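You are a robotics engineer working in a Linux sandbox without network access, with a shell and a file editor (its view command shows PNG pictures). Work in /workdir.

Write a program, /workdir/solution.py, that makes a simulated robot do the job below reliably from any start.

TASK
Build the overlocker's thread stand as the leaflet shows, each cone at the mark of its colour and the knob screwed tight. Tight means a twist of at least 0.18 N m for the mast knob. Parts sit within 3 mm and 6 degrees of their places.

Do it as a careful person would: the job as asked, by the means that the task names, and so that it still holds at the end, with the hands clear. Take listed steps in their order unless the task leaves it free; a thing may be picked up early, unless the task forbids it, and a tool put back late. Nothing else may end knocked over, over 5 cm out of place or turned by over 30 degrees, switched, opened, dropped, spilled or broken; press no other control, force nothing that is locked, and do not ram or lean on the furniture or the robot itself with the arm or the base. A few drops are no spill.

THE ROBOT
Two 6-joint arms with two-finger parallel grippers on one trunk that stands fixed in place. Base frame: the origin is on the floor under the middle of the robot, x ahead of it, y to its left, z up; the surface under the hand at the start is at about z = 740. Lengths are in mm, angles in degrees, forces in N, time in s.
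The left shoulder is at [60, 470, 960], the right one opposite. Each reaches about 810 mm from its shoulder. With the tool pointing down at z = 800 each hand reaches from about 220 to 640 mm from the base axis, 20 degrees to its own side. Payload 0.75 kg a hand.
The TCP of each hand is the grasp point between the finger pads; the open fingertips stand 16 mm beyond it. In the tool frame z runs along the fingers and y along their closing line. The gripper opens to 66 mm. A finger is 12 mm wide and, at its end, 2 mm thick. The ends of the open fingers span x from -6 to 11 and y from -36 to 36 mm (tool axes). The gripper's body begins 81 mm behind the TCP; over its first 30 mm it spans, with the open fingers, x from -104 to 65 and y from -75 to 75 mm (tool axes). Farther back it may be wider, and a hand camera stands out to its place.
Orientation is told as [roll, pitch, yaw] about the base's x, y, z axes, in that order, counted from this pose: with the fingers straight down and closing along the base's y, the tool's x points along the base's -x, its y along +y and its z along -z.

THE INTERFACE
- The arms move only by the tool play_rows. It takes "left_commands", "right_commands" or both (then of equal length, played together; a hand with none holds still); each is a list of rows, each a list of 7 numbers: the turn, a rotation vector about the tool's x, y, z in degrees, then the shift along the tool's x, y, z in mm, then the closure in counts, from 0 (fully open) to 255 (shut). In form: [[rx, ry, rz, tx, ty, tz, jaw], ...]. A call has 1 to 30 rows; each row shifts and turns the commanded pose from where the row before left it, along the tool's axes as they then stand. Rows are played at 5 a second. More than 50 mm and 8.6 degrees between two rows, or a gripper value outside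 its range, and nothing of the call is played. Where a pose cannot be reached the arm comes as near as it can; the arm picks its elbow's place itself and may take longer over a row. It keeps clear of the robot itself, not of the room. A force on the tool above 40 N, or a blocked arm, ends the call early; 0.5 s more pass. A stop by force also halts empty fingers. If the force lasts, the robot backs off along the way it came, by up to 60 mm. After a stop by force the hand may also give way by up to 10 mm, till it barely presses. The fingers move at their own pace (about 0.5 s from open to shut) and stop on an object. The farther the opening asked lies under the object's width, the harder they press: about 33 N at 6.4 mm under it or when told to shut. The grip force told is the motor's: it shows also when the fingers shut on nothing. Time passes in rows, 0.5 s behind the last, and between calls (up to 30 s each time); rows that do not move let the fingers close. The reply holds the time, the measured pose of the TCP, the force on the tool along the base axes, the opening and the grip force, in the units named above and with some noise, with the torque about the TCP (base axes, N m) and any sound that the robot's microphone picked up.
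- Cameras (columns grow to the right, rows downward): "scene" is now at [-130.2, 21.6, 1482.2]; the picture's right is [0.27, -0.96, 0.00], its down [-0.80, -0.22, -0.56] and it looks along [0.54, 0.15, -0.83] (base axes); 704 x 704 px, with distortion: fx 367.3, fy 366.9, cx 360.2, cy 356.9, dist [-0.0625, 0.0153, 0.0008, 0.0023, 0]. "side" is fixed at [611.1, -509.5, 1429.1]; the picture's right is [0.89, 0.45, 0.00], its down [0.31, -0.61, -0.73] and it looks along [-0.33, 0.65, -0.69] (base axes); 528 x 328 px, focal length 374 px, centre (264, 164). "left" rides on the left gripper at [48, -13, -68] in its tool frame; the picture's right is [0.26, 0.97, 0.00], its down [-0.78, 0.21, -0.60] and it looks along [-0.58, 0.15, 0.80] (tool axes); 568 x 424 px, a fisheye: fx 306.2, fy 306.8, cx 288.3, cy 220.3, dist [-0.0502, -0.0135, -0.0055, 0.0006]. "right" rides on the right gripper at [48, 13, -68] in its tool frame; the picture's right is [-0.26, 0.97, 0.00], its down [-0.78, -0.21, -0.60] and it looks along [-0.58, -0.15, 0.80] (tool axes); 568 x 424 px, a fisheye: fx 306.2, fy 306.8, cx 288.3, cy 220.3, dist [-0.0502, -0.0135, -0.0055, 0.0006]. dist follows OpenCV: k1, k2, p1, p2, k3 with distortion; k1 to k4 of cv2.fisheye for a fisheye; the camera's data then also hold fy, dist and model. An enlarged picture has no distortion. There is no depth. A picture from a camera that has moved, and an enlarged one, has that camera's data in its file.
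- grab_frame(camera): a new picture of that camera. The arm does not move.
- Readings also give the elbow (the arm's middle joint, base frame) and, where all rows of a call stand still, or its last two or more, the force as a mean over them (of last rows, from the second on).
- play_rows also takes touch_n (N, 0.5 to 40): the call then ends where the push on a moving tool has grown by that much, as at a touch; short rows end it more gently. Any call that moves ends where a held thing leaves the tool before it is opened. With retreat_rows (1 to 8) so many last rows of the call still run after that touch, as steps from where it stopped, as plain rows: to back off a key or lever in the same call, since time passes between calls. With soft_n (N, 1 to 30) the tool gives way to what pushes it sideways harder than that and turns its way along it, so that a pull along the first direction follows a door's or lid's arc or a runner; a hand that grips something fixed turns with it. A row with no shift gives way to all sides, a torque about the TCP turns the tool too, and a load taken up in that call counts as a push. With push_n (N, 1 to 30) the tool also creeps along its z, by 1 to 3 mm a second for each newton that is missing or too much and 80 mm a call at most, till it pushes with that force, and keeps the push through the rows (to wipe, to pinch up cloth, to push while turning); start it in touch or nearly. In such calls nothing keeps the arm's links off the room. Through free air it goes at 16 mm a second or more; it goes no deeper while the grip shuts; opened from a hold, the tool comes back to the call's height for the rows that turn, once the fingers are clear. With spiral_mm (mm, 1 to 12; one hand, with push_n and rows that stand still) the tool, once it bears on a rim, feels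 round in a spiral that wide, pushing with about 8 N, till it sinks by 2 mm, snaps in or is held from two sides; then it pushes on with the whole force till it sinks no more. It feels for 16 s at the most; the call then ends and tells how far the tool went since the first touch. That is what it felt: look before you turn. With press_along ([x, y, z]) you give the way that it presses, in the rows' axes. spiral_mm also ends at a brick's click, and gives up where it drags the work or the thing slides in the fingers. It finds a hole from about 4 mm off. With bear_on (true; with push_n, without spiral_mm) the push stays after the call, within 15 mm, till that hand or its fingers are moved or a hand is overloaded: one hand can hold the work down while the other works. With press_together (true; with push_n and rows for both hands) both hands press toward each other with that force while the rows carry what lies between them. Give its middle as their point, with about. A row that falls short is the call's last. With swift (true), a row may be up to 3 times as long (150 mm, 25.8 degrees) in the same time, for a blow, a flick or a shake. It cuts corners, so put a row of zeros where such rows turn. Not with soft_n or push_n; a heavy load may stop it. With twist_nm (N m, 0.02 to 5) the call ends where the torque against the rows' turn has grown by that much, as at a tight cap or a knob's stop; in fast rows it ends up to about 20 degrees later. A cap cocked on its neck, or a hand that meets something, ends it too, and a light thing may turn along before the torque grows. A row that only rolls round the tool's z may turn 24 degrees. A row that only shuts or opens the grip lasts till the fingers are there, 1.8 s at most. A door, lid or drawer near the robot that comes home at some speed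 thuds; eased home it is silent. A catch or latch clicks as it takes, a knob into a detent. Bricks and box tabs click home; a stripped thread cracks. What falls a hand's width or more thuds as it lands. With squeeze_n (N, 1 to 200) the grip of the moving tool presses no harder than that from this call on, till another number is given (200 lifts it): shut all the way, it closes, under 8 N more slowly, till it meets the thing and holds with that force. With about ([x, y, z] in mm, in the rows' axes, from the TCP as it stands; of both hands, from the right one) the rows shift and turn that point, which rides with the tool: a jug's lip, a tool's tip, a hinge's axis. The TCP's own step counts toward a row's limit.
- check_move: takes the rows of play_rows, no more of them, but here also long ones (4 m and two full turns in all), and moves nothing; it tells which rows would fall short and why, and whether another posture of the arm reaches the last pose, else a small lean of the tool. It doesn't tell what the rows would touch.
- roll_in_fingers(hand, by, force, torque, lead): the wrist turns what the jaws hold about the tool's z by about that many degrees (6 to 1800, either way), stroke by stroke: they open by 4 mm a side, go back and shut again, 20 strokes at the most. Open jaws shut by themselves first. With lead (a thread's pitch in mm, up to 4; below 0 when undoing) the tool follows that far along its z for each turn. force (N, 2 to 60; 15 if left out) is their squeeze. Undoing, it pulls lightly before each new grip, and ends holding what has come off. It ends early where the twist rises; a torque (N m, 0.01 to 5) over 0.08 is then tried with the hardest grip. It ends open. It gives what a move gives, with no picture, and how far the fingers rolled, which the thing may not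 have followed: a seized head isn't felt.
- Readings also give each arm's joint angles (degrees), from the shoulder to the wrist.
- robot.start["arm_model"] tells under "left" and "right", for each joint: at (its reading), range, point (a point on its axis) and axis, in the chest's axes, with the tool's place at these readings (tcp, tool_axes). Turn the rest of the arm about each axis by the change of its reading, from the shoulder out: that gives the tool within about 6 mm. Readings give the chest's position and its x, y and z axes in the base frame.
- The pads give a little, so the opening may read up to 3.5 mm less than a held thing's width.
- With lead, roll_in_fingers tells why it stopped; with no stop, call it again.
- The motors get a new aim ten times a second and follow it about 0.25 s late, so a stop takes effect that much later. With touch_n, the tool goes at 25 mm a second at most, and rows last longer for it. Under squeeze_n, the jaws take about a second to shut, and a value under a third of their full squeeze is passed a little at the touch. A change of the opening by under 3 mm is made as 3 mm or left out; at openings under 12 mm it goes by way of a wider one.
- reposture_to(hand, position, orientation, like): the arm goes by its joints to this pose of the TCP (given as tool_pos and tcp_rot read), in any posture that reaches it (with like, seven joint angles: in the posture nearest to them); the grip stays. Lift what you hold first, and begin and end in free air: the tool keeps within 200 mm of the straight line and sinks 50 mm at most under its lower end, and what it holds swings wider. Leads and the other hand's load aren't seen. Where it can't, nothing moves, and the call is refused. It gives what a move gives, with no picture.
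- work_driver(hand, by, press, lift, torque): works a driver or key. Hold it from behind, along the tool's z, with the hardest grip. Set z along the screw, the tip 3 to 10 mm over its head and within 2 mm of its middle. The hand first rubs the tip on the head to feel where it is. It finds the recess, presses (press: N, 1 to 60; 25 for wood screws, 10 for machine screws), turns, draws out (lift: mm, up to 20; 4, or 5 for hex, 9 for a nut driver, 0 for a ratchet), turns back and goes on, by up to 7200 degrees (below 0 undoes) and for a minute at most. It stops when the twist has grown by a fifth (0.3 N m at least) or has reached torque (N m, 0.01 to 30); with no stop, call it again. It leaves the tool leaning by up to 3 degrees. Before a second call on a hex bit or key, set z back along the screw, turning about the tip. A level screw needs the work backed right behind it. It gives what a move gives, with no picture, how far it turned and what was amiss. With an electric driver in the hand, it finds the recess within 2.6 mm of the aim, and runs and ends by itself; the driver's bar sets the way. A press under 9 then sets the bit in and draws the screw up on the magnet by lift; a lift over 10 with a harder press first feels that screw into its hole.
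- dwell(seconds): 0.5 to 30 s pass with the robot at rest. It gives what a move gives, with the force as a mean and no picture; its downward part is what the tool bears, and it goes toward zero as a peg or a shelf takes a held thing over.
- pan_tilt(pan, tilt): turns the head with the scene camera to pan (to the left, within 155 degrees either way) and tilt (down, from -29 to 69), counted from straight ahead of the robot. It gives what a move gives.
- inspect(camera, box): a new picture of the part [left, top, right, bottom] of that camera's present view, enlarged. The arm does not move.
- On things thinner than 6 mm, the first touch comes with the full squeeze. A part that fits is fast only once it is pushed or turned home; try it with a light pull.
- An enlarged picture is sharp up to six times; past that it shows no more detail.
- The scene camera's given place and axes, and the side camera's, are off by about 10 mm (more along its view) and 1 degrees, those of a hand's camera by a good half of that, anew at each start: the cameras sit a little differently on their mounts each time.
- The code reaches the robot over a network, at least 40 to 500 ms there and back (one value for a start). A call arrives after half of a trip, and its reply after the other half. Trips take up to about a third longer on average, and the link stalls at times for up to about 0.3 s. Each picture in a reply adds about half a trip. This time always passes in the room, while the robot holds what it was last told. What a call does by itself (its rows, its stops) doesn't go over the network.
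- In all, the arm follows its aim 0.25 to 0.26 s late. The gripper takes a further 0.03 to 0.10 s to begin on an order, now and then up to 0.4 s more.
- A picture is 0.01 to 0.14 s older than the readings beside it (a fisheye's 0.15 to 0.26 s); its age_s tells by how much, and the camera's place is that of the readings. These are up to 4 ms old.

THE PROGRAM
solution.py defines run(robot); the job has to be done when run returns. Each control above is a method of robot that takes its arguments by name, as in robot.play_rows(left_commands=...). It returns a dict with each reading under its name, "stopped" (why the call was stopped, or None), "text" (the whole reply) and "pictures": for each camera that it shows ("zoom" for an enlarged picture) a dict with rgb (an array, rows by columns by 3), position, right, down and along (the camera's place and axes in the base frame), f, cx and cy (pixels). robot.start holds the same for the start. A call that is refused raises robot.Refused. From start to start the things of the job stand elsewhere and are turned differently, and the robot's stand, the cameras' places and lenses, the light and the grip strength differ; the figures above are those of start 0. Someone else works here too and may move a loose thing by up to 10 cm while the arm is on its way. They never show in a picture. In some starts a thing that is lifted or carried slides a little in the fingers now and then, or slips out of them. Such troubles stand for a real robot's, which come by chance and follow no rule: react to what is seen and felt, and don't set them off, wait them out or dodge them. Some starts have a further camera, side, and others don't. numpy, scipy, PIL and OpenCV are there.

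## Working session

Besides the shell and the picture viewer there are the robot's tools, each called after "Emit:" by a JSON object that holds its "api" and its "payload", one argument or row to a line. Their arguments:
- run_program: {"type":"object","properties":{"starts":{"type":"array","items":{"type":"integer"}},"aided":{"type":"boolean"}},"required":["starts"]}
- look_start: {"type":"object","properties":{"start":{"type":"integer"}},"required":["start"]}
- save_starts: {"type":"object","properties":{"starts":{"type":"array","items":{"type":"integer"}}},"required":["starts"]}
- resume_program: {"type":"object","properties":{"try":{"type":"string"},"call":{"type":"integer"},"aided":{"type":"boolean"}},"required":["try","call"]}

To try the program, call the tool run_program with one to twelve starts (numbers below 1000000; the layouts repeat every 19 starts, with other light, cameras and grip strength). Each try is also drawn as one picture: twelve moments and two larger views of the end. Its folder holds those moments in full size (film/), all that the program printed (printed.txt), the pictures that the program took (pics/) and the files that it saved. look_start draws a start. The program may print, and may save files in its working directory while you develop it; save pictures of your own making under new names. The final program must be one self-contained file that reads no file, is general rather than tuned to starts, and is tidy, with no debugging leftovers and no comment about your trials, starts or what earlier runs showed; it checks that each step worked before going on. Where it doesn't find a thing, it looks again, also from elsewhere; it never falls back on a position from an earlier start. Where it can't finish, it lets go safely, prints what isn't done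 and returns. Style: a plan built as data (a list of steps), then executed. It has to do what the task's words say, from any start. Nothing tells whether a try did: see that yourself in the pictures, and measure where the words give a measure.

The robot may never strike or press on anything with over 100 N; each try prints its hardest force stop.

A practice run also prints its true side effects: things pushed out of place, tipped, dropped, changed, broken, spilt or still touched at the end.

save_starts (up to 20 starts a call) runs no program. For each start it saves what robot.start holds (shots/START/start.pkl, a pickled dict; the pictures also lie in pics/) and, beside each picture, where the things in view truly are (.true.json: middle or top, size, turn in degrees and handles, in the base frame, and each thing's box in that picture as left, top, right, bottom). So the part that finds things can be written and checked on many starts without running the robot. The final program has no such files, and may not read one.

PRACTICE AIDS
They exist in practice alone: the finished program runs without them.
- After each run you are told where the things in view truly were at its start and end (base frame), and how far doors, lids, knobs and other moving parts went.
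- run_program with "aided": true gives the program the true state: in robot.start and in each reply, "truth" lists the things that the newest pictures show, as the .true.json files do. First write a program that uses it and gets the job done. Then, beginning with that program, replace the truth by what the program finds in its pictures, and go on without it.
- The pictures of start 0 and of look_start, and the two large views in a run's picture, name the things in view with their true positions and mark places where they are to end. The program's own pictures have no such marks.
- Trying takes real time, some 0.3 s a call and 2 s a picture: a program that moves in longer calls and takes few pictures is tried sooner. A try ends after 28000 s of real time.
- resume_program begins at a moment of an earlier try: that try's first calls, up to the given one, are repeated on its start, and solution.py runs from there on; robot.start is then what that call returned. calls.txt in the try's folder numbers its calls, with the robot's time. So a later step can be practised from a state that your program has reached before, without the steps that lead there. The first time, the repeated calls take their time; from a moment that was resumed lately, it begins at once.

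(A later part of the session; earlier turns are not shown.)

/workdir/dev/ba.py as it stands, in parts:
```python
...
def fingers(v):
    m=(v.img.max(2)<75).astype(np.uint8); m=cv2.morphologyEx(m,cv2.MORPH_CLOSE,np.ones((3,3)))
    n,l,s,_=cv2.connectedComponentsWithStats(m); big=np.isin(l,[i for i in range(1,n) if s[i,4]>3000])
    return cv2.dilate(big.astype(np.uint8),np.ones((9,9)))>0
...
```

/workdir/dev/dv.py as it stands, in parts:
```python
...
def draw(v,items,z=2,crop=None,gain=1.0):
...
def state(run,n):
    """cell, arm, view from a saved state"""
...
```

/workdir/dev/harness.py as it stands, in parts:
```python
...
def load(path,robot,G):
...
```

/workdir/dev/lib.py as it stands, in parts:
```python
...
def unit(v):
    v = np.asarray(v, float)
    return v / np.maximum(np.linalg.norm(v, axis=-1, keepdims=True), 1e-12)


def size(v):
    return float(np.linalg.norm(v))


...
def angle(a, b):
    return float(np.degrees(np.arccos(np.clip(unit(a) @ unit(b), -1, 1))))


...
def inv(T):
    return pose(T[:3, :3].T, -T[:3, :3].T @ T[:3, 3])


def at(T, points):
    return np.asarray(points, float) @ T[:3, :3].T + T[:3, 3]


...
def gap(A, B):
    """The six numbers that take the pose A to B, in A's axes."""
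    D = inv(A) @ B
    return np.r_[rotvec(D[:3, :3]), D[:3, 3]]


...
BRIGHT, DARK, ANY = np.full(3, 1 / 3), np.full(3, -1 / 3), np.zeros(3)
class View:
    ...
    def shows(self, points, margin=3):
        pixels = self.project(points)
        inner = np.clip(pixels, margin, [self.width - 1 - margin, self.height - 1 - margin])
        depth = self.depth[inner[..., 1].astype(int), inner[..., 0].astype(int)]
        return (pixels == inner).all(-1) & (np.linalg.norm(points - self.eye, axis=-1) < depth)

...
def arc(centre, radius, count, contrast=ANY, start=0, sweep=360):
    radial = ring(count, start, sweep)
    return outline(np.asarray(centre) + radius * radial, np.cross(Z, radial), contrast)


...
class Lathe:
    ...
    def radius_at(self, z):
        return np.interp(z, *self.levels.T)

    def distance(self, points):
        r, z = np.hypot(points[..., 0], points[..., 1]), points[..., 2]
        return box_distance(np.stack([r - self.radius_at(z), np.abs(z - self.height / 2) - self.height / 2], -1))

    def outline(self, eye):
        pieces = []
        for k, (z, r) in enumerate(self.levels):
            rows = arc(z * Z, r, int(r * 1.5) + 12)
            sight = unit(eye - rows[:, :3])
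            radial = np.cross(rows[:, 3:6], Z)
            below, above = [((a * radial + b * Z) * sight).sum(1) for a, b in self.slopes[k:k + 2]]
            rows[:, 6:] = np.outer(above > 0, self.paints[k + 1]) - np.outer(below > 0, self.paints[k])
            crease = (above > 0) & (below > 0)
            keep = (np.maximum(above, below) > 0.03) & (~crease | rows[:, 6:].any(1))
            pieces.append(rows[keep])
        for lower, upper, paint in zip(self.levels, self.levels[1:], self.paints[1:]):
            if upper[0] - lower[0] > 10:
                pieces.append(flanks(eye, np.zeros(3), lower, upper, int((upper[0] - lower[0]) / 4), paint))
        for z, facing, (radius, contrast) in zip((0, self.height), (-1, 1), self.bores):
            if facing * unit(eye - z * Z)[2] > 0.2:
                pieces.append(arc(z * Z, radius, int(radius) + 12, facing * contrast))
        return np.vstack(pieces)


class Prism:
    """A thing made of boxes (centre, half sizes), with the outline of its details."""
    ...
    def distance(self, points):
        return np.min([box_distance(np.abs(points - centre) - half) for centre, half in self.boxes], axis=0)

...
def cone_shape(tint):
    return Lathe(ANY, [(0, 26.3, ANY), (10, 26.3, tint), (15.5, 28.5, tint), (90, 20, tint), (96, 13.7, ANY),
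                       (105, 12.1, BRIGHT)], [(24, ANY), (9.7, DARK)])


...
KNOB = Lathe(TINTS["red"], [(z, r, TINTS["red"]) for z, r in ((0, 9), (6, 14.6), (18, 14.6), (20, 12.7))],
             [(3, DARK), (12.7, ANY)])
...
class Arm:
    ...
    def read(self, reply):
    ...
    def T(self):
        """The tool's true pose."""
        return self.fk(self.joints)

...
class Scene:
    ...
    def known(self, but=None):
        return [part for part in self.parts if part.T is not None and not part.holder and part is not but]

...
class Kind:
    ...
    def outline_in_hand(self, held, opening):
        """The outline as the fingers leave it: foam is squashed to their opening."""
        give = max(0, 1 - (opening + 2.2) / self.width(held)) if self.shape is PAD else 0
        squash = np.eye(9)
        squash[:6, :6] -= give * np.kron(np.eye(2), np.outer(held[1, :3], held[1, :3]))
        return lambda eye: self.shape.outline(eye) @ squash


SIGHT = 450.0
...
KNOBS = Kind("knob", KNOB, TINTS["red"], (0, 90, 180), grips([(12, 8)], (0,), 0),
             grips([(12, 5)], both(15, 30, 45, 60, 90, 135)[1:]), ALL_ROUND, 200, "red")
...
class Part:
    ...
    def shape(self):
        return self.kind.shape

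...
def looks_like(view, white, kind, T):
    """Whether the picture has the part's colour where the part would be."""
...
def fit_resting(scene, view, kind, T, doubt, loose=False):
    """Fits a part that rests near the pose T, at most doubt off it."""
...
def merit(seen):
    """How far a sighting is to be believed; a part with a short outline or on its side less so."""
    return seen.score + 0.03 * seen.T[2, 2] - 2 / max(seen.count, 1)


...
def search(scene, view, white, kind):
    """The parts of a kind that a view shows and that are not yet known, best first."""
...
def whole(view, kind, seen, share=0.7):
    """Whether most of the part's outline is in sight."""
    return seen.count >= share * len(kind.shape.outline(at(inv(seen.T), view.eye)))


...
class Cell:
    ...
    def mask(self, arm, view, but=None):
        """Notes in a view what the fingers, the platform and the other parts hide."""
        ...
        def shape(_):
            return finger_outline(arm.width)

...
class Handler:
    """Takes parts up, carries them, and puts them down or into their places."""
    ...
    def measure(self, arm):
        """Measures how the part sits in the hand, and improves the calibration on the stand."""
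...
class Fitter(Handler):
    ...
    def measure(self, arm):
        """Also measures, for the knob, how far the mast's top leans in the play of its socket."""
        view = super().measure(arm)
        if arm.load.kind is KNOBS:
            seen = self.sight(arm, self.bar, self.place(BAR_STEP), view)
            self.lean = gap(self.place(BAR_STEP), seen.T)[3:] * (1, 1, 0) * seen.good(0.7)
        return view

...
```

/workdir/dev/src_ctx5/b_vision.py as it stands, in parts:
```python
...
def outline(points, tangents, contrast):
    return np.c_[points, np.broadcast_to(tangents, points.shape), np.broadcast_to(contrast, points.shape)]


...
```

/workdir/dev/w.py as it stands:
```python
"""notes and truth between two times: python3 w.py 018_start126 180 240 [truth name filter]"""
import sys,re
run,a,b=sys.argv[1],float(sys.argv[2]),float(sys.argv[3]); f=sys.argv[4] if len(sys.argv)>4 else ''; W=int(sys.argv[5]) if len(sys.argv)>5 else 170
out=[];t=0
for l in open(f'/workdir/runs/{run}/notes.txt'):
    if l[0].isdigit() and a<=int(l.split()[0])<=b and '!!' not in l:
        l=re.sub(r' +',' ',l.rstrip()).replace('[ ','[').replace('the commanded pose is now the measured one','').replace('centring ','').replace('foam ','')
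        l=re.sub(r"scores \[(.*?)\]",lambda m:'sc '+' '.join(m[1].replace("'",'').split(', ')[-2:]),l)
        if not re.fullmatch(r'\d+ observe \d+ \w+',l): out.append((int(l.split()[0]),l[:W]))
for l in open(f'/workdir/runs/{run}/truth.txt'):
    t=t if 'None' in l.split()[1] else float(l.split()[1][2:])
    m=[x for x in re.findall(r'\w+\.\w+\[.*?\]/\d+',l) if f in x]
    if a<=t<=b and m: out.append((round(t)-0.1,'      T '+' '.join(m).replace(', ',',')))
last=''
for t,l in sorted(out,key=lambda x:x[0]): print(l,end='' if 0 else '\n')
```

View /workdir/pics/a.png

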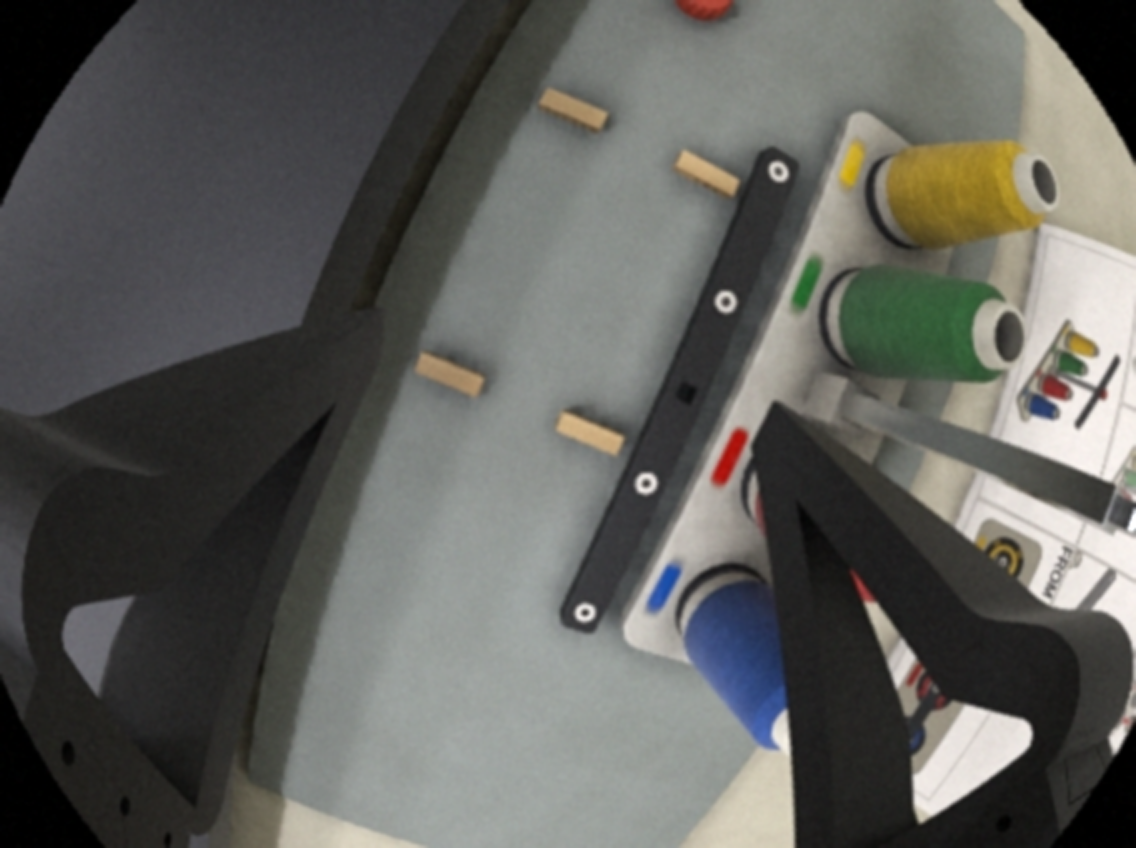

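```bash
cd /workdir; python3 dev/w.py 022_start116 690 1000 knob 200 | grep -v "slide" | head -70
```

```text
695 picked True guide bar w 19.20 grip 33.30
701 measure 87 guide bar w 19.20 moved [-0.1 -0.3 0. -0.4 0.3 0.5] sc 0.97/92 0.98/92 stand 0.75/91 [0.4 -1.4 2. ] at [-0.3 0.5 225.5]
705 measure 88 guide bar w 19.20 moved [-0.1 -0.1 0. -0. 0.1 0.1] sc 0.99/92 0.99/92 stand 0.76/95 [0.5 -0.6 2.8] at [0.7 0.6 196.3]
711 sight 89 guide bar 0.96/113 [0.2 0.4 0.2 -0.5 0.1 -1.6]
711 confirm True guide bar
711 STEP 14 call 484
711 PLAN knob 0 left from [-161. 223. -5.] tilt 0 None
716 observe 90 left target [-0.5 -1. -0.1 0.5 -1.3 1.2]
      T mas.knob[302,486,759]/0
723 PRINT knob: the fingers missed the knob
732 observe 91 left knob:found[-105. 281. -3.]/0
737 observe 92 left knob:LOST[-105. 281. -3.]/1
744 observe 93 left knob:found[-105. 280. -4.]/1
760 observe 96 left knob:found[-104. 281. -4.]/1
763 observe 97 left knob:LOST[-104. 281. -4.]/1
770 observe 99 left knob:found[-104. 280. -4.]/1
775 observe 100 left knob:LOST[-104. 280. -4.]/1
845 observe 111 left knob:found[-105. 279. -4.]/1
848 observe 112 left knob:found[-104. 279. -4.]/1
851 observe 113 left knob:LOST[-104. 279. -4.]/1
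856 observe 114 left knob:found[-104. 280. -4.]/1
862 observe 115 left knob:found[-105. 278. -5.]/0
866 observe 116 left knob:LOST[-105. 278. -5.]/0
900 observe 120 left knob:found[-105. 279. -5.]/0
920 PRINT knob: not found: knob
929 observe 123 left knob:found[-105. 280. -4.]/0
933 PLAN knob 0 left from [-105. 281. -4.] tilt 0 None
936 observe 125 left target [-0. -1. -0. 0.3 -0.1 -2.6]
943 picked True knob w 28.80 grip 33.30
      T mas.knob[301,486,794]/1
      T mas.knob[411,211,1004]/1
      T mas.knob[412,215,1004]/2
951 measure 126 knob w 28.80 moved [-0.1 -0.1 -0. 0.2 0.2 -1.1] sc 0.92/39 0.93/40 stand 0.73/88 [0.9 -0.1 2.1] at [3.3 10.1 230.7]
951 sight 126 guide bar 0.97/77 [-0.1 0.5 0.1 -0.5 0.4 -2.1]
      T mas.knob[410,210,995]/1
      T mas.knob[409,207,991]/1
      T mas.knob[408,207,989]/1
      T mas.knob[406,206,990]/1
      T mas.knob[409,205,991]/1
      T mas.knob[408,206,981]/0
959 measure 127 knob w 28.80 moved [-0.1 -0.3 0. 0.3 -0. -0.5] sc 0.95/39 0.95/39 stand 0.74/90 [0.3 -0.5 2.3] at [-0.2 1.3 207.3]
959 sight 127 guide bar 0.97/103 [-0. -1.5 0.1 -0.2 0.6 -1.7]
      T mas.knob[408,205,981]/0
961 roll 160.00 15 q5 -159.14 Tz 0.02
      T mas.knob[407,205,981]/0
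967 sight 128 knob 0.92/62 [-0.1 0.4 -0. 0.2 0.3 1.4]
      T mas.knob[410,205,982]/1
980 roll 160.00 15 q5 -159.41 Tz 0.02
      T mas.knob[407,205,980]/0
981 sight 129 knob 0.93/60 [0.3 1. -0. -0.6 -0.1 0.6]
      T mas.knob[408,205,980]/0
992 roll 160.00 15 q5 -159.31 Tz 0.01
      T mas.knob[407,205,979]/0
994 sight 130 knob 0.95/61 [0.4 0.9 -0. 0.2 0.3 -0.4]
      T mas.knob[408,206,979]/0
```

```bash
cd /workdir; grep -n "STEP" runs/022_start126/notes.txt | sed -n 9,12p; python3 dev/w.py 022_start126 400 760 green 170 | grep -v "slide" | head -80
```

```text
192:502 STEP 8 call 303
210:537 STEP 9 call 327
298:819 STEP 10 call 472
334:898 STEP 11 call 520
403 measure 50 insert w 41.20 moved [0.5 0.1 -0.1 -1. 0.5 -0.5] sc 0.74/72 0.73/71 stand 0.90/68 [-1.4 -0.6 0. ] at [0.4 48.6 83.6]
411 measure 51 insert w 41.20 moved [0.1 -0. -0. 0. 0.1 -0. ] sc 0.78/72 0.78/72 stand 0.90/73 [-0.8 -1. -0.3] at [0.5 47.9 62.9]
420 sight 52 insert 0.87/100 [0.1 0.3 -0. 0. 0.1 -0.2]
420 confirm True insert
420 STEP 6 call 247
420 PLAN insert -48.00 left from [-114. -376. 4.] tilt 30 None
426 observe 53 left target [0.2 0.4 0.5 4.3 -0.8 4.1]
426 picked False insert w 65.90 grip 0.00
426 PLAN insert -48.00 left from [-114. -378. 7.] tilt 30 None
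429 observe 54 left target [0.1 -0.2 -0. 0.2 0.1 -0.2]
436 picked True insert w 41.00 grip 17.60
443 measure 55 insert w 41.00 moved [0.3 -0.2 -0.2 -0.2 0.6 -0.7] sc 0.94/78 0.94/77 stand 0.50/58 [-0.1 -1.4 0.4] at [7.9 -54.8 93.6]
450 measure 56 insert w 41.00 moved [0. -0.4 -0. -0.1 0.1 0.1] sc 0.91/77 0.92/77 stand 0.47/58 [-0.7 -1.8 -0.4] at [-1.2 -48.7 63.3]
459 sight 57 insert 0.93/94 [-0. -0. -0. -0.4 -0.6 -0.3]
459 confirm True insert
459 STEP 7 call 275
459 PLAN insert -123.00 right from [-31. -408. 2.] tilt 30 None
469 observe 58 right target [0.7 -0.1 0.3 1.7 3. -1. ]
478 picked True insert w 41.00 grip 18.20
486 measure 59 insert w 40.90 moved [1.9 0.5 -0.9 -0.5 0.2 -1.7] sc 0.59/61 0.69/62 stand 0.88/142 [0. -1. -0.7] at [0.4 -122.9 84.7]
493 measure 60 insert w 40.90 moved [0.1 -0. -0. -0.1 -0.1 0.1] sc 0.65/62 0.70/76 stand 0.91/112 [0.2 -1. -0. ] at [-0.3 -122.8 58.5]
502 sight 61 insert 0.83/92 [0. 0.1 -0. -0. 0.4 0.3]
502 confirm True insert
502 STEP 8 call 303
502 PLAN yellow cone 123.00 left from [89. 303. 36.] tilt 0 None
511 observe 62 left red cone:found[60. 485. -2.]/95 target [0.5 -0.3 0.3 -2.2 4.2 2. ]
518 picked True yellow cone w 44.30 grip 32.60
524 measure 63 yellow cone w 44.30 moved [0.2 0. 0. 0. 0.3 -0.6] sc 0.65/141 0.63/141 stand 0.93/193 [-1.3 -0.6 -0.5] at [-0.1 127. 83.7]
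529 measure 64 yellow cone w 44.30 moved [0. 0.1 0. 0.1 -0. 0.1] sc 0.69/141 0.70/141 stand 0.94/177 [-1.2 -0.7 -0.4] at [-0.1 123.4 62.1]
537 sight 65 yellow cone 0.82/185 [-0.2 0.3 0. 0.5 0.3 -0.3]
537 confirm True yellow cone
537 STEP 9 call 327
537 PLAN green cone 48.00 left from [-82. 471. -1.] tilt 100 [0.1 -1. -0.1 -108.9 552. 5.2]
545 observe 66 left target [-0.1 0.1 0. -0.1 3.3 1.4]
552 picked True green cone w 46.90 grip 32.50
560 measure 67 green cone w 46.90 moved [0. 0. -0. -0. 0.5 -0.8] sc 0.67/90 0.71/89 stand 0.93/54 [0.8 0.1 -0.6] at [-106.5 555.5 43. ]
568 PLAN green cone 48.00 left from [-103. 502. 0.] tilt 40 None
578 observe 68 left green cone:LOST[-103. 502. 0.]/96 target [0.1 -0. -0.1 0. -0.1 0.1]
578 picked False green cone w 65.90 grip 0.00
583 observe 69 left green cone:found[-103. 501. -1.]/96 knob:found[-169. 242. -6.]/5
590 PLAN green cone 48.00 left from [-103. 502. -1.] tilt 40 None
597 observe 71 left green cone:LOST[-103. 502. -1.]/95 target [0. 0. -0. 0. -0. -0.]
597 picked False green cone w 65.90 grip 0.10
602 observe 72 left green cone:found[-103. 501. -2.]/95
609 PLAN green cone 48.00 left from [-103. 502. -1.] tilt 40 None
615 observe 74 left green cone:LOST[-103. 502. -1.]/94 target [0. 0. 0. 0. -0. -0.]
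615 picked False green cone w 65.90 grip 0.00
621 observe 75 left green cone:found[-103. 501. -1.]/95
628 PLAN green cone 48.00 left from [-103. 501. -1.] tilt 40 None
634 observe 77 left green cone:LOST[-103. 501. -1.]/95 target [0. 0. 0. 0. -0. -0.]
634 picked False green cone w 65.90 grip 0.10
639 observe 78 left green cone:found[-103. 501. -2.]/94
647 PLAN green cone 48.00 left from [-102. 502. -2.] tilt 40 None
653 observe 80 left green cone:LOST[-102. 502. -2.]/95 target [0. 0. 0. 0. -0. -0.]
653 picked False green cone w 65.90 grip 0.00
659 observe 81 left green cone:found[-103. 501. -2.]/95
664 PLAN green cone 48.00 left from [-103. 501. -1.] tilt 40 None
671 observe 83 left green cone:LOST[-103. 501. -1.]/94 target [0. 0. 0. 0. -0. -0.]
671 picked False green cone w 65.90 grip 0.10
676 observe 84 left green cone:found[-103. 501. -2.]/94
683 PLAN green cone 48.00 left from [-103. 501. -2.] tilt 40 None
690 observe 86 left green cone:LOST[-103. 501. -2.]/95 target [0. 0. 0. 0. 0. -0.]
690 picked False green cone w 65.90 grip 0.10
695 observe 87 left green cone:found[-103. 501. -2.]/94
702 PLAN green cone 48.00 left from [-103. 501. -1.] tilt 40 None
708 observe 89 left green cone:LOST[-103. 501. -1.]/94 target [0. -0. 0. 0. -0. -0.]
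708 picked False green cone w 65.90 grip 0.10
714 observe 90 left green cone:found[-103. 501. -1.]/94
721 PLAN green cone 48.00 left from [-103. 502. -2.] tilt 40 None
727 observe 92 left green cone:LOST[-103. 502. -2.]/95 target [0. 0. 0. 0. -0. -0.]
727 picked False green cone w 65.90 grip 0.00
733 observe 93 left green cone:found[-103. 501. -1.]/95
738 PLAN green cone 48.00 left from [-103. 501. -1.] tilt 40 None
745 observe 95 left green cone:LOST[-103. 501. -1.]/95 target [0. -0. -0. 0. -0. -0.]
745 picked False green cone w 65.90 grip 0.00
750 observe 96 left green cone:found[-104. 501. -1.]/95
757 PLAN green cone 48.00 left from [-103. 501. -1.] tilt 40 None
```

```bash
cd /workdir/dev; cat > t32.py <<'E'
from t15 import *
import sys
def show(run,n,name,aimed):
    c,a,v=state(run,n); p=[p for p in c.scene.parts if p.kind.name==name][0]
    c.mask(a,v,p); out=[]
    for loose in (False,True):
        s=fit_resting(c.scene,v,p.kind,p.T,5+3*loose,loose)
        print(run,n,loose,'score %.2f'%s.score,s.count,len(p.shape.outline(at(inv(s.T),v.eye))),'like',looks_like(v,c.whites[a],p.kind,s.T),gap(p.T,s.T),'dist',round(size(p.middle-v.eye)))
    return cv2.resize(draw(v,[(p.shape.outline,p.T)],2,gain=1.3),None,fx=.5,fy=.5,interpolation=cv2.INTER_AREA)
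ims=[show('022_start126',n,'green cone',1) for n in (68,71)]+[show('022_start116',n,'knob',0) for n in (90,91,92,97)]
cv2.imwrite('/workdir/pics/a.png',np.vstack([np.hstack(ims[:3]),np.hstack(ims[3:])])[:,:,::-1])
E
python3 t32.py; cat ../src/b_vision.py
```

```text
022_start126 68 False score 0.56 199 199 like True [-0.36 -0.38 -0.04  0.48 -0.62  1.52] dist 154
022_start126 68 True score 0.56 199 199 like True [-0.38 -0.41 -0.    0.51 -0.62  1.56] dist 154
022_start126 71 False score 0.58 200 200 like True [ 0.04  0.9   0.   -2.19 -0.49  1.55] dist 156
022_start126 71 True score 0.60 201 201 like True [ 0.07  0.99 -0.03 -2.31 -0.46  1.5 ] dist 156
022_start116 90 False score 0.84 62 62 like True [-0.49 -0.92 -0.08  0.35 -0.26 -0.31] dist 155
022_start116 90 True score 0.82 62 62 like True [-0.97 -1.7  -0.    0.65 -0.45 -0.63] dist 155
022_start116 91 False score 0.87 62 62 like True [ 0.51 -0.1  -0.    0.09  0.19 -0.52] dist 303
022_start116 91 True score 0.85 62 63 like True [ 3.88 -1.2   0.01  0.5   1.61 -2.71] dist 303
022_start116 92 False score 0.75 59 59 like True [-0.42  0.72  0.34  0.2  -1.16 -0.6 ] dist 254
022_start116 92 True score 0.74 57 60 like True [-3.55  3.17 -0.   -0.37 -2.17 -1.77] dist 254
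022_start116 97 False score 0.78 59 59 like True [ 0.14  0.15  0.02 -0.31 -0.14 -0.43] dist 285
022_start116 97 True score 0.70 57 61 like True [-1.61  3.32  0.12 -1.03 -1.25 -1.62] dist 285
# ---------------------------------------------------------------- pictures

BRIGHT, DARK, ANY = np.full(3, 1 / 3), np.full(3, -1 / 3), np.zeros(3)


class View:
    """A picture with its lens, its camera's pose and what hides things in it."""

    def __init__(self, picture, correction=np.eye(4)):
        self.rgb = cv2.GaussianBlur(np.asarray(picture["rgb"], np.float32), (0, 0), 0.7)
        self.height, self.width = self.rgb.shape[:2]
        axes = np.array([picture["right"], picture["down"], picture["along"]], float).T
        self.told = pose(rot(rotvec(axes)), picture["position"])
        self.T = correction @ self.told
        self.f = np.array([picture["f"], picture.get("fy", picture["f"])], float)
        self.centre = np.array([picture["cx"], picture["cy"]], float) - 0.5
        self.k = np.array(picture.get("dist", np.zeros(5)), float)
        self.fisheye = picture.get("model") == "fisheye"
        self.grain = max(0.4, float(np.median(np.abs(self.rgb[::4, 2:] - self.rgb[::4, :-2]))) / 2)
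        self.softened = {}
        self.uncover()

    @property
    def eye(self):
        return self.T[:3, 3]

    def project(self, points):
        x, y, z = np.moveaxis(at(inv(self.T), points), -1, 0)
        k = self.k
        if self.fisheye:
            r = np.maximum(np.hypot(x, y), 1e-9)
            t = np.minimum(np.arctan2(r, z), 1.4)
            gain = t * np.polyval([*k[::-1], 1], t * t) / r
            u, v = x * gain, y * gain
        else:
            x, y = np.clip([x, y] / np.maximum(z, 1e-3), -4, 4)
            r2 = x * x + y * y
            gain = 1 + r2 * (k[0] + r2 * (k[1] + r2 * k[4]))
            u = x * gain + 2 * k[2] * x * y + k[3] * (r2 + 2 * x * x)
            v = y * gain + 2 * k[3] * x * y + k[2] * (r2 + 2 * y * y)
        return np.stack([u, v], -1) * self.f + self.centre

    def on_level(self, pixels, z):
        """Where the rays through these pixels meet the level z."""
        flat = (np.asarray(pixels, float).reshape(-1, 1, 2) - self.centre) / self.f
        undistort = cv2.fisheye.undistortPoints if self.fisheye else cv2.undistortPoints
        rays = np.c_[undistort(flat, np.eye(3), self.k)[:, 0], np.ones(len(flat))] @ self.T[:3, :3].T
        return self.eye + rays * (z - self.eye[2]) / np.minimum(rays[:, 2:], -1e-3)

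    def scale(self, point):
        """Pixels to the millimetre at a point."""
        return self.f[0] / size(point - self.eye)

    def sample(self, pixels, image=None):
        """The picture's values at a row or a grid of pixels."""
        places = np.asarray(pixels, np.float32)
        values = cv2.remap(self.rgb if image is None else image, places if places.ndim == 3 else places[None],
                           None, cv2.INTER_LINEAR, borderMode=cv2.BORDER_REPLICATE)
        return values if places.ndim == 3 else values[0]

    def soft(self, blur):
        if blur not in self.softened:
            self.softened[blur] = cv2.GaussianBlur(self.rgb, (0, 0), blur)
        return self.softened[blur]

    def silhouette(self, points, margin=0):
        mask = np.zeros(self.depth.shape, np.uint8)
        points = points[at(inv(self.T), points)[:, 2] > 5]
        if len(points):
            hull = cv2.convexHull(self.project(points).round().astype(np.int32))
            cv2.polylines(cv2.fillConvexPoly(mask, hull, 1), [hull], True, 1, 2 * margin + 1)
        return mask > 0

    def uncover(self):
        self.depth = np.full((self.height, self.width), np.inf, np.float32)
        if self.fisheye:
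            v, u = np.ogrid[:self.height, :self.width]
            self.depth[np.hypot(u - self.centre[0], v - self.centre[1]) > 0.96 * self.f[0]] = 0

    def cover(self, points, distance=None, margin=3):
        """Notes that the hull of these points hides what lies behind it."""
        mask = self.silhouette(points, margin)
        distance = size(points.mean(0) - self.eye) if distance is None else distance
        self.depth[mask] = np.minimum(self.depth[mask], distance)

    def shows(self, points, margin=3):
        pixels = self.project(points)
        inner = np.clip(pixels, margin, [self.width - 1 - margin, self.height - 1 - margin])
        depth = self.depth[inner[..., 1].astype(int), inner[..., 0].astype(int)]
        return (pixels == inner).all(-1) & (np.linalg.norm(points - self.eye, axis=-1) < depth)

    def normals(self, points, tangents):
        """Where outline points lie in the picture, and the direction to their left there."""
        pixels = self.project(points)
        along = unit(self.project(points + 0.2 * tangents) - pixels)
        return pixels, np.stack([along[..., 1], -along[..., 0]], -1)

    def edges(self, pixels, normals, contrast, reach):
        """The offset of the best edge within reach along each normal, and how far to trust it."""
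        step = max(0.5, reach / 20)
        offsets = np.arange(-reach - 2 * step, reach + 2.1 * step, step)
        across = pixels[:, None] + normals[:, None] * offsets[None, :, None]
        along = normals[:, None, ::-1] * [1.2, -1.2]
        profile = sum(self.sample(across + k * along) for k in (-1, 0, 1)) / 3
        response = strength((profile[:, 2:] - profile[:, :-2]) / (2 * step), contrast[:, None])
        before, here, after = response[:, :-2], response[:, 1:-1], response[:, 2:]
        offsets = offsets[2:-2]
        merit = np.sqrt(np.maximum(here, 0)) * np.exp(-0.5 * (offsets / reach) ** 2)
        merit *= (here >= before) & (here >= after)
        best = np.arange(len(pixels)), merit.argmax(1)
        bend = np.minimum(before[best] - 2 * here[best] + after[best], -1e-6)
        exact = offsets[best[1]] + step * np.clip(0.5 * (before[best] - after[best]) / bend, -1, 1)
        return exact, np.clip((here[best] / self.grain - 2) / 6, 0, 1) * (merit[best] > 0)


def strength(slope, contrast):
    """How strongly a change of colour has the expected contrast, or any if none is expected."""
    return np.where(contrast.any(-1), (slope * contrast).sum(-1), np.linalg.norm(slope, axis=-1) / 1.7)


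# An outline is an array with a row for each point: its place, its tangent, and the weights
# of red, green and blue by which the picture is brighter to its left than to its right.

def outline(points, tangents, contrast):
    return np.c_[points, np.broadcast_to(tangents, points.shape), np.broadcast_to(contrast, points.shape)]


def line(a, b, count, contrast=ANY, margin=0.1):
    a, b = np.array(a, float), np.array(b, float)
    shares = np.linspace(margin, 1 - margin, count)[:, None]
    return outline(a + (b - a) * shares, unit(b - a), contrast)


def ring(count, start=0, sweep=360):
    a = np.radians(start + sweep * (np.arange(count) + 0.5) / max(count, 1))
    return np.c_[np.cos(a), np.sin(a), np.zeros(count)]


def arc(centre, radius, count, contrast=ANY, start=0, sweep=360):
    radial = ring(count, start, sweep)
    return outline(np.asarray(centre) + radius * radial, np.cross(Z, radial), contrast)


def rectangle(centre, half, counts, contrast=ANY, radius=0, corner_count=0):
    """A level rectangle with round corners; counts are the points along its x and y sides."""
    pieces = []
    for quarter, signs in enumerate([(1, 1), (-1, 1), (-1, -1), (1, -1)]):
        corner = centre + np.r_[np.multiply(signs, np.subtract(half, radius)), 0]
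        side = quarter % 2
        start = corner + radius * level(90 * quarter + 90)
        end = start + 2 * (half[side] - radius) * level(90 * quarter + 180)
        pieces += [line(start, end, counts[side], contrast),
                   arc(corner, radius, corner_count, contrast, 90 * quarter, 90)]
    return np.vstack(pieces)


def flanks(eye, centre, lower, upper, count, contrast=ANY):
    """The two silhouette lines of an upright frustum between two (height, radius) pairs."""
    (z0, r0), (z1, r1) = lower, upper
    e = eye - centre
    cosine = (r0 + (r1 - r0) * (e[2] - z0) / (z1 - z0)) / max(size(e[:2]), 1e-6)
    if abs(cosine) >= 0.98:
        return np.zeros((0, 9))
    pieces = []
    for sign in (1, -1):
        radial = level(heading(e) + sign * np.degrees(np.arccos(cosine)))
        ends = [centre + r0 * radial + z0 * Z, centre + r1 * radial + z1 * Z]
        pieces.append(line(*ends[::sign], count, contrast))
    return np.vstack(pieces)


@dataclass
class Fit:
    T: np.ndarray
    score: float = 0.0
    count: int = 0
    information: np.ndarray = None

    def good(self, score=0.55, count=20):
        return self.score >= score and self.count >= count


def fit(views, shape, T, spread, reach, pivot=None, noise=0.5):
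    """Moves a thing from the pose T until its outline lies on the edges in the views.

    shape gives the outline for an eye in the thing's own frame. spread is how far the pose
    may be off (three turns, three shifts) in the axes of pivot, by default the thing's own.
    Edges are sought within reach pixels at first, and then ever nearer.
    """
    pivot = T if pivot is None else pivot
    local = inv(pivot) @ T
    prior = np.diag(1 / np.square(spread))
    x, information, score, count = np.zeros(6), np.zeros((6, 6)), 0.0, 0
    for reach in np.geomspace(reach, 4 * noise, 3 + int(2.5 * np.log(max(1, reach / 4 / noise)))):
        now, matches = pivot @ nudge(x) @ local, []
        for view in views:
            rows = shape(at(inv(now), view.eye))
            rows = rows[view.shows(at(now, rows[:, :3]))]
            if len(rows):
                pixels, normals = view.normals(at(now, rows[:, :3]), rows[:, 3:6] @ now[:3, :3].T)
                offsets, weight = view.edges(pixels, normals, rows[:, 6:], reach)
                matches.append((view, rows[:, :3], pixels + normals * offsets[:, None], normals, weight))
        if not matches:
            return Fit(T)
        weight = np.concatenate([match[4] for match in matches])

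        def misses(x):
            moved = pivot @ nudge(x) @ local
            return np.concatenate([((view.project(at(moved, points)) - pixels) * normals).sum(1)
                                   for view, points, pixels, normals, _ in matches])

        miss, J = jacobian(misses, x)
        for _ in range(4):
            trust = weight / (1 + (4 * miss / reach) ** 2) / (reach / 2) ** 2
            information = J.T @ (J * trust[:, None])
            step = -np.linalg.solve(information + prior, J.T @ (trust * miss) + prior @ x)
            x, miss = x + step, miss + J @ step
        score, count = float(np.mean((np.abs(miss) < 2.5 * noise) & (weight > 0.1))), len(miss)
    return Fit(pivot @ nudge(x) @ local, score, count, information)


def best_shift(view, shape, T, shifts, blur=1.5):
    """Of the pose T moved by each of the shifts, the one whose outline meets most edges."""
    rows = shape(at(inv(T), view.eye))
    if not len(rows):
        return Fit(T)
    points = at(T, rows[:, :3])
    normals = blur * view.normals(points, rows[:, 3:6] @ T[:3, :3].T)[1]
    points = points + shifts[:, None]
    pixels, shown = view.project(points), view.shows(points)
    slope = view.sample(pixels + normals, view.soft(blur)) - view.sample(pixels - normals, view.soft(blur))
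    merit = np.where(shown, np.tanh(strength(slope, rows[:, 6:]) / 16), 0.15).mean(1)
    best = merit.argmax()
    return Fit(shift(shifts[best]) @ T, float(merit[best]), int(shown[best].sum()))
```

View /workdir/pics/a.png

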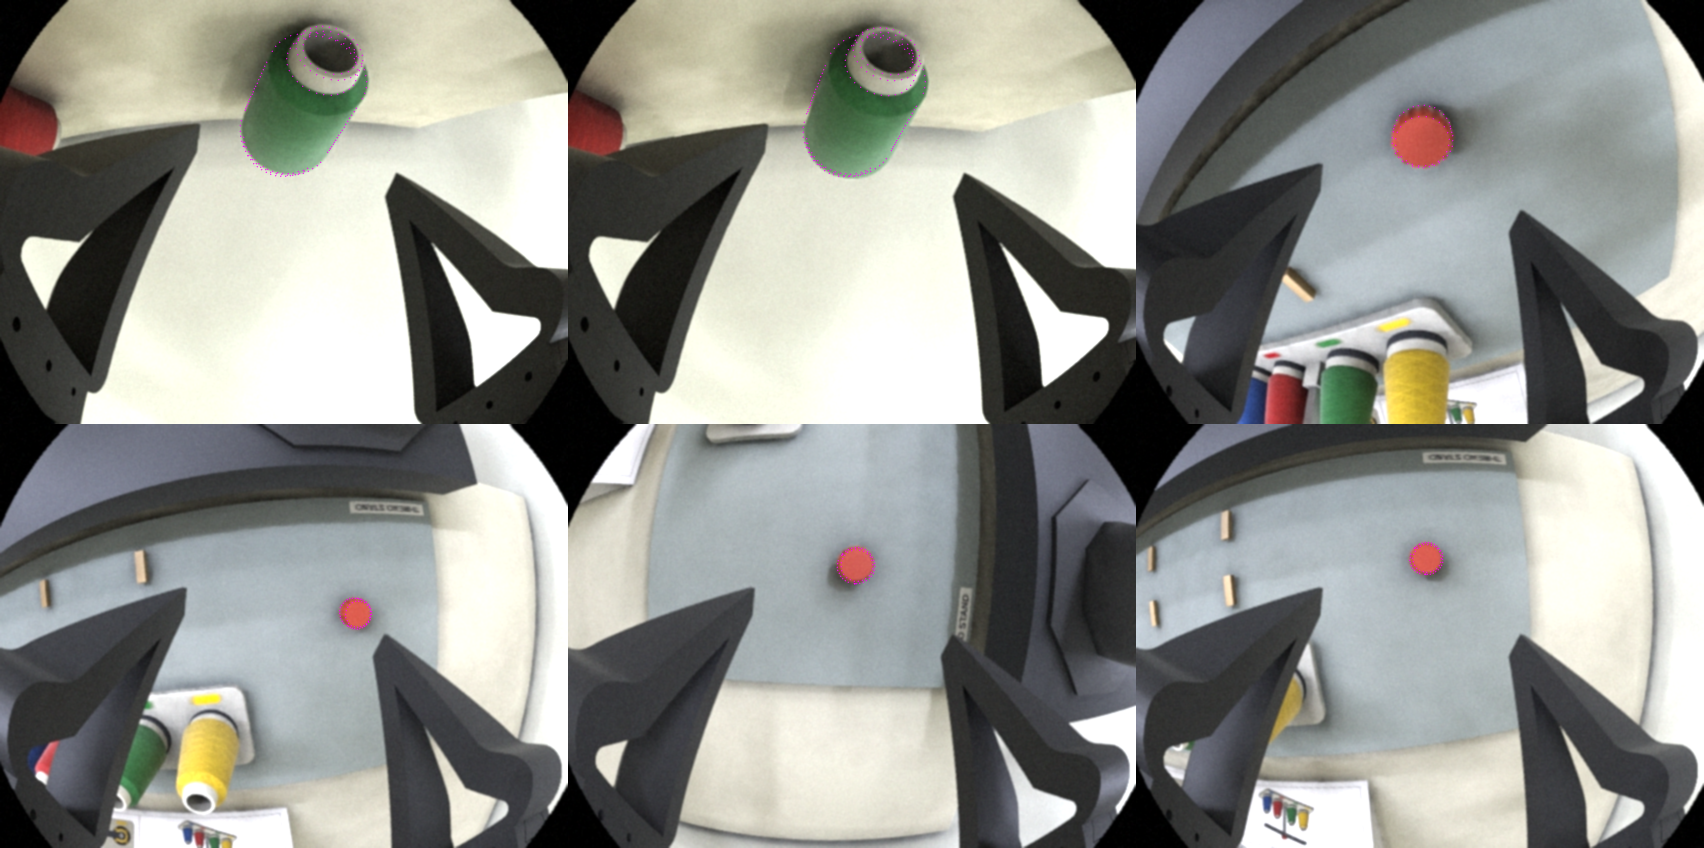

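```bash
cd /workdir/dev; cat > t33.py <<'E'
from t15 import *
ims=[]
for run,n,name in (('022_start126',68,'green cone'),('022_start126',66,'green cone'),('022_start126',62,'yellow cone')):
    c,a,v=state(run,n); p=[p for p in c.scene.parts if p.kind.name==name][0]
    c.mask(a,v,p); s=fit_resting(c.scene,v,p.kind,p.T,5,True); print(s.score)
    im=draw(v,[(p.shape.outline,s.T)],4,crop=30,gain=1.2); ims.append(cv2.resize(im,None,fx=640/im.shape[0],fy=640/im.shape[0]))
cv2.imwrite('/workdir/pics/a.png',np.hstack(ims)[:,:,::-1])
E
python3 t33.py; grep -n "KNOB =" -A2 src_ctx5/c_shapes.py; grep -n "bores" src_ctx5/c_shapes.py
```

```text
0.5577889447236181
0.8632478632478633
0.8022598870056498
145:KNOB = Lathe(TINTS["red"], [(z, r, TINTS["red"]) for z, r in ((0, 9), (6, 14.6), (18, 14.6), (20, 12.7))],
146-             [(3, DARK), (0, ANY)])
147-MAST = Prism([((0, 0, 96), (6, 6, 94)), ((0, 0, 201.5), (4, 4, 11.5))], ANY, mast_details)
10:    def __init__(self, foot, profile, bores):
13:        self.bores = bores
43:        for z, facing, (radius, contrast) in zip((0, self.height), (-1, 1), self.bores):
```

View /workdir/pics/a.png

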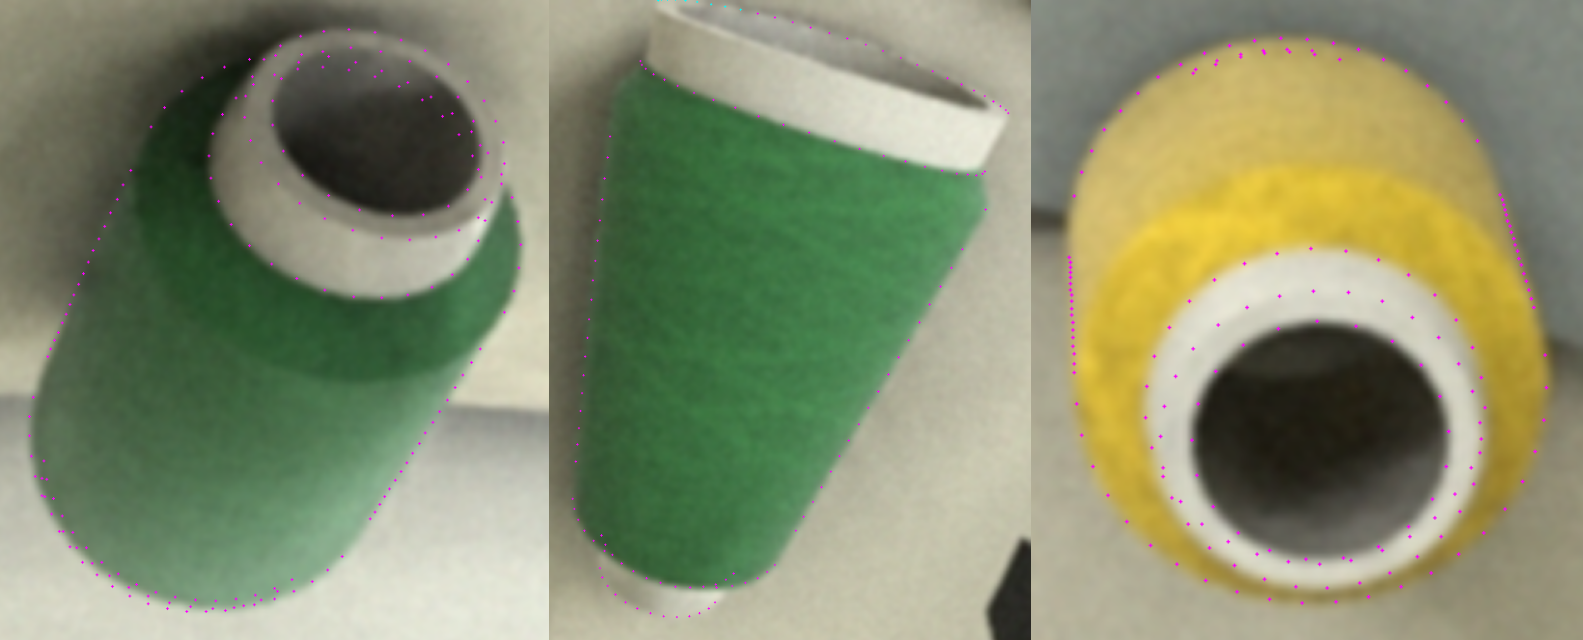

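```bash
cd /workdir/dev; cp -r ../src src_ctx6; cp lib.py lib6.py
python3 - <<'E'
import re
p='/workdir/src/c_shapes.py'; s=open(p).read()
s=s.replace("""                pieces.append(arc(z * Z, radius, int(radius) + 12, facing * contrast))
        return np.vstack(pieces)
""","""                pieces.append(arc(z * Z, radius, int(radius) + 12, facing * contrast))
        rows = np.vstack(pieces)
        rays = rows[:, :3] + np.multiply.outer((4, 8, 14, 22), unit(eye - rows[:, :3]))
        return rows[self.distance(rays).min(0) > -0.3]
""")
s=s.replace("(105, 12.1, BRIGHT)], [(24, ANY), (9.7, DARK)])","(105, 12.1, ANY)], [(24, ANY), (9.7, DARK)])")
s=s.replace("""(18, 14.6), (20, 12.7))],
             [(3, DARK), (12.7, ANY)])""","""(18, 14.6), (20, 12.7))],
             [(3, DARK)])""")
open(p,'w').write(s)
p='/workdir/src/g_parts.py'; s=open(p).read()
s=s.replace('''        """The outline as the fingers leave it: foam is squashed to their opening."""
''','''        """The outline from close by: the knob shows the rim of its top, and foam is squashed by the fingers."""
        if self.shape is KNOB:
            return lambda eye: np.vstack([KNOB.outline(eye), arc(KNOB.height * Z, KNOB.radius_at(KNOB.height), 24)])
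''')
open(p,'w').write(s)
E
python3 build.py devrun.py
cat > t34.py <<'E'
from t15 import *
import lib6, os, collections
R=collections.defaultdict(list)
K6={k.name:k for k in lib6.STOCK}
for run in sorted(glob.glob('/workdir/runs/022_*')):
    run=os.path.basename(run)
    for f in sorted(glob.glob(f'/workdir/runs/{run}/ov/[0-9]*.pkl')):
        n=int(os.path.basename(f)[:3]); tag=pickle.load(open(f,'rb'))['tag']
        if tag!='observe' or n%2: continue
        c,a,v=state(run,n)
        for p in c.scene.known():
            if p.sure and not p.placed and size(p.middle-v.eye)<SIGHT and isinstance(p.shape,Lathe):
                c.mask(a,v,p); s=fit_resting(c.scene,v,p.kind,p.T,5)
                if whole(v,p.kind,s,.75):
                    o=lib6.fit_resting(c.scene,v,K6[p.kind.name],p.T,5)
                    R[p.kind.name.split()[-1],'near' if size(p.middle-v.eye)<190 else 'far','up' if p.T[2,2]>.7 else 'ly'].append((o.score,s.score,size(gap(o.T,s.T)[3:])))
for k in sorted(R):
    A=np.array(R[k]); print(k,len(A),'old',np.percentile(A[:,0],(0,5,25,50)),'new',np.percentile(A[:,1],(0,5,25,50)),'move',np.percentile(A[:,2],(50,95)))
E
time python3 t34.py
```

```text
('cone', 'far', 'ly') 25 old [0.79 0.83 0.89 0.96] new [0.85 0.86 0.91 0.95] move [0.   0.37]
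('cone', 'far', 'up') 83 old [0.77 0.8  0.84 0.86] new [0.79 0.87 0.94 0.96] move [0.53 1.69]
('cone', 'near', 'ly') 6 old [0.66 0.71 0.85 0.87] new [0.9  0.9  0.92 0.97] move [0.05 0.12]
('cone', 'near', 'up') 22 old [0.62 0.7  0.73 0.75] new [0.74 0.88 0.92 0.94] move [0.14 0.99]
('insert', 'far', 'up') 108 old [0.82 0.87 0.92 0.95] new [0.82 0.87 0.92 0.95] move [0. 0.]
('insert', 'near', 'up') 28 old [0.82 0.84 0.86 0.88] new [0.82 0.84 0.86 0.88] move [0. 0.]
('knob', 'far', 'up') 45 old [0.73 0.8  0.88 0.92] new [0.73 0.8  1.   1.  ] move [0.29 0.88]
('knob', 'near', 'up') 6 old [0.7  0.71 0.74 0.77] new [0.86 0.89 0.95 0.97] move [0.66 0.8 ]
('pad', 'far', 'up') 122 old [0.75 0.93 0.98 1.  ] new [0.75 0.93 0.98 1.  ] move [0. 0.]
('pad', 'near', 'up') 31 old [0.82 0.84 0.89 0.95] new [0.82 0.84 0.89 0.95] move [0. 0.]
real	0m21.249s
user	0m20.640s
sys	0m0.447s
```

```bash
cd /workdir/dev; cat > t35.py <<'E'
from t15 import *
import lib6, os, collections, sys
R=collections.defaultdict(list); M=collections.defaultdict(list); par=int(sys.argv[1])
for run in sorted(glob.glob('/workdir/runs/022_*'))[par::2]:
    run=os.path.basename(run)
    for f in sorted(glob.glob(f'/workdir/runs/{run}/ov/[0-9]*.pkl')):
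        n=int(os.path.basename(f)[:3]); tag=pickle.load(open(f,'rb'))['tag']
        c,a,v=state(run,n)
        if tag=='measure' and a.load.kind.colour:
            p=a.load; c.sight_stand=lambda *a:0; old=p.held; Handler(c).measure(a)
            M[p.kind.name.split()[-1]].append((size(gap(old,p.held)[:3]),size(gap(old,p.held)[3:])))
        if tag!='observe' or n%2 or any(p.T is None for p in c.scene.parts): continue
        for p in c.scene.parts:
            if p.kind.colour and not p.placed and p.sure:
                T,sure=p.T,p.sure; c.mask(a,v,p); vis=size(p.middle-v.eye)<400 and v.shows(at(T,p.shape.hull)).mean()>.9
                p.T,p.sure=None,0; c.mask(a,v); fs=list(search(c.scene,v,c.whites[a],p.kind))[:1]; p.T,p.sure=T,sure
                ok=fs and size(at(fs[0].T,p.shape.middle)-p.middle)<10 and angle(fs[0].T[:3,2],T[:3,2])<20
                R[p.kind.name.split()[-1],'hit' if ok else 'WRONG' if fs else 'miss' if vis else 'none'].append((run[9:],n,*([round(merit(fs[0]),2),round(size(at(fs[0].T,p.shape.middle)-p.middle)),round(angle(fs[0].T[:3,2],T[:3,2]))] if fs else [])))
for k in sorted(R): print(k,len(R[k]),R[k][:14] if k[1] in('WRONG','miss') else '')
for k in M: print(k,np.percentile(M[k],(50,90,100),axis=0).T)
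E
time (python3 t35.py 0 & python3 t35.py 1; wait)
```

```text
('cone', 'hit') 35 
('cone', 'miss') 4 [('125', 64), ('125', 64), ('136', 76), ('136', 86)]
('cone', 'none') 171 
('knob', 'hit') 14 
('knob', 'miss') 1 [('125', 82)]
('knob', 'none') 60 
cone [[0.05 0.48 0.77]
 [0.13 0.94 1.66]]
('cone', 'hit') 60 
('cone', 'miss') 1 [('115', 84)]
('cone', 'none') 169 
('knob', 'WRONG') 2 [('124', 116, np.float64(0.81), 7, 90), ('126', 24, np.float64(0.94), 7, 86)]
('knob', 'hit') 19 
('knob', 'miss') 1 [('139', 92)]
('knob', 'none') 59 
cone [[0.07 0.61 0.79]
 [0.14 1.26 1.71]]
real	1m30.550s
user	2m33.775s
sys	0m1.761s
```

```bash
cd /workdir/dev; cat > t36.py <<'E'
from t15 import *
ims=[]
for run,n in (('022_start124',116),('022_start126',24),('022_start125',82),('022_start139',92)):
    c,a,v=state(run,n); p=[p for p in c.scene.parts if p.kind is KNOBS][0]
    T=p.T; c.mask(a,v,p); s=fit_resting(c.scene,v,KNOBS,T,5); print(run,n,'true',round(merit(s),2),s.count,size(p.middle-v.eye),looks_like(v,c.whites[a],KNOBS,s.T), (inv(c.scene.stand)@T)[:3,2:].T.ravel())
    p.T,p.sure=None,0; c.mask(a,v); fs=list(search(c.scene,v,c.whites[a],p.kind)); print([(round(merit(f),2),f.count,round(f.T[2,2],1)) for f in fs])
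    im=draw(v,[(p.shape.outline,fs[0].T if fs else s.T)],6,crop=60,gain=1.2); ims.append(cv2.resize(im,(400,400)))
cv2.imwrite('/workdir/pics/a.png',np.hstack(ims)[:,:,::-1])
E
python3 t36.py
```

```text
022_start124 116 true 0.97 32 256.23574810686006 True [   0.02    0.02    1.   -105.42  140.52  -14.69]
[(np.float64(0.81), 16, np.float64(0.0))]
022_start126 24 true 0.98 37 416.77833843970427 True [   0.09    0.02    1.   -167.7   247.98  -16.32]
[(np.float64(0.94), 36, np.float64(0.0)), (np.float64(0.94), 34, np.float64(0.0)), (np.float64(0.92), 37, np.float64(1.0))]
022_start125 82 true 0.76 33 359.98000505716857 True [   0.02   -0.      1.   -147.88  175.77  -14.64]
[]
022_start139 92 true 0.77 35 351.24873062810485 True [   0.01   -0.      1.   -128.82  174.64  -15.07]
[]
```

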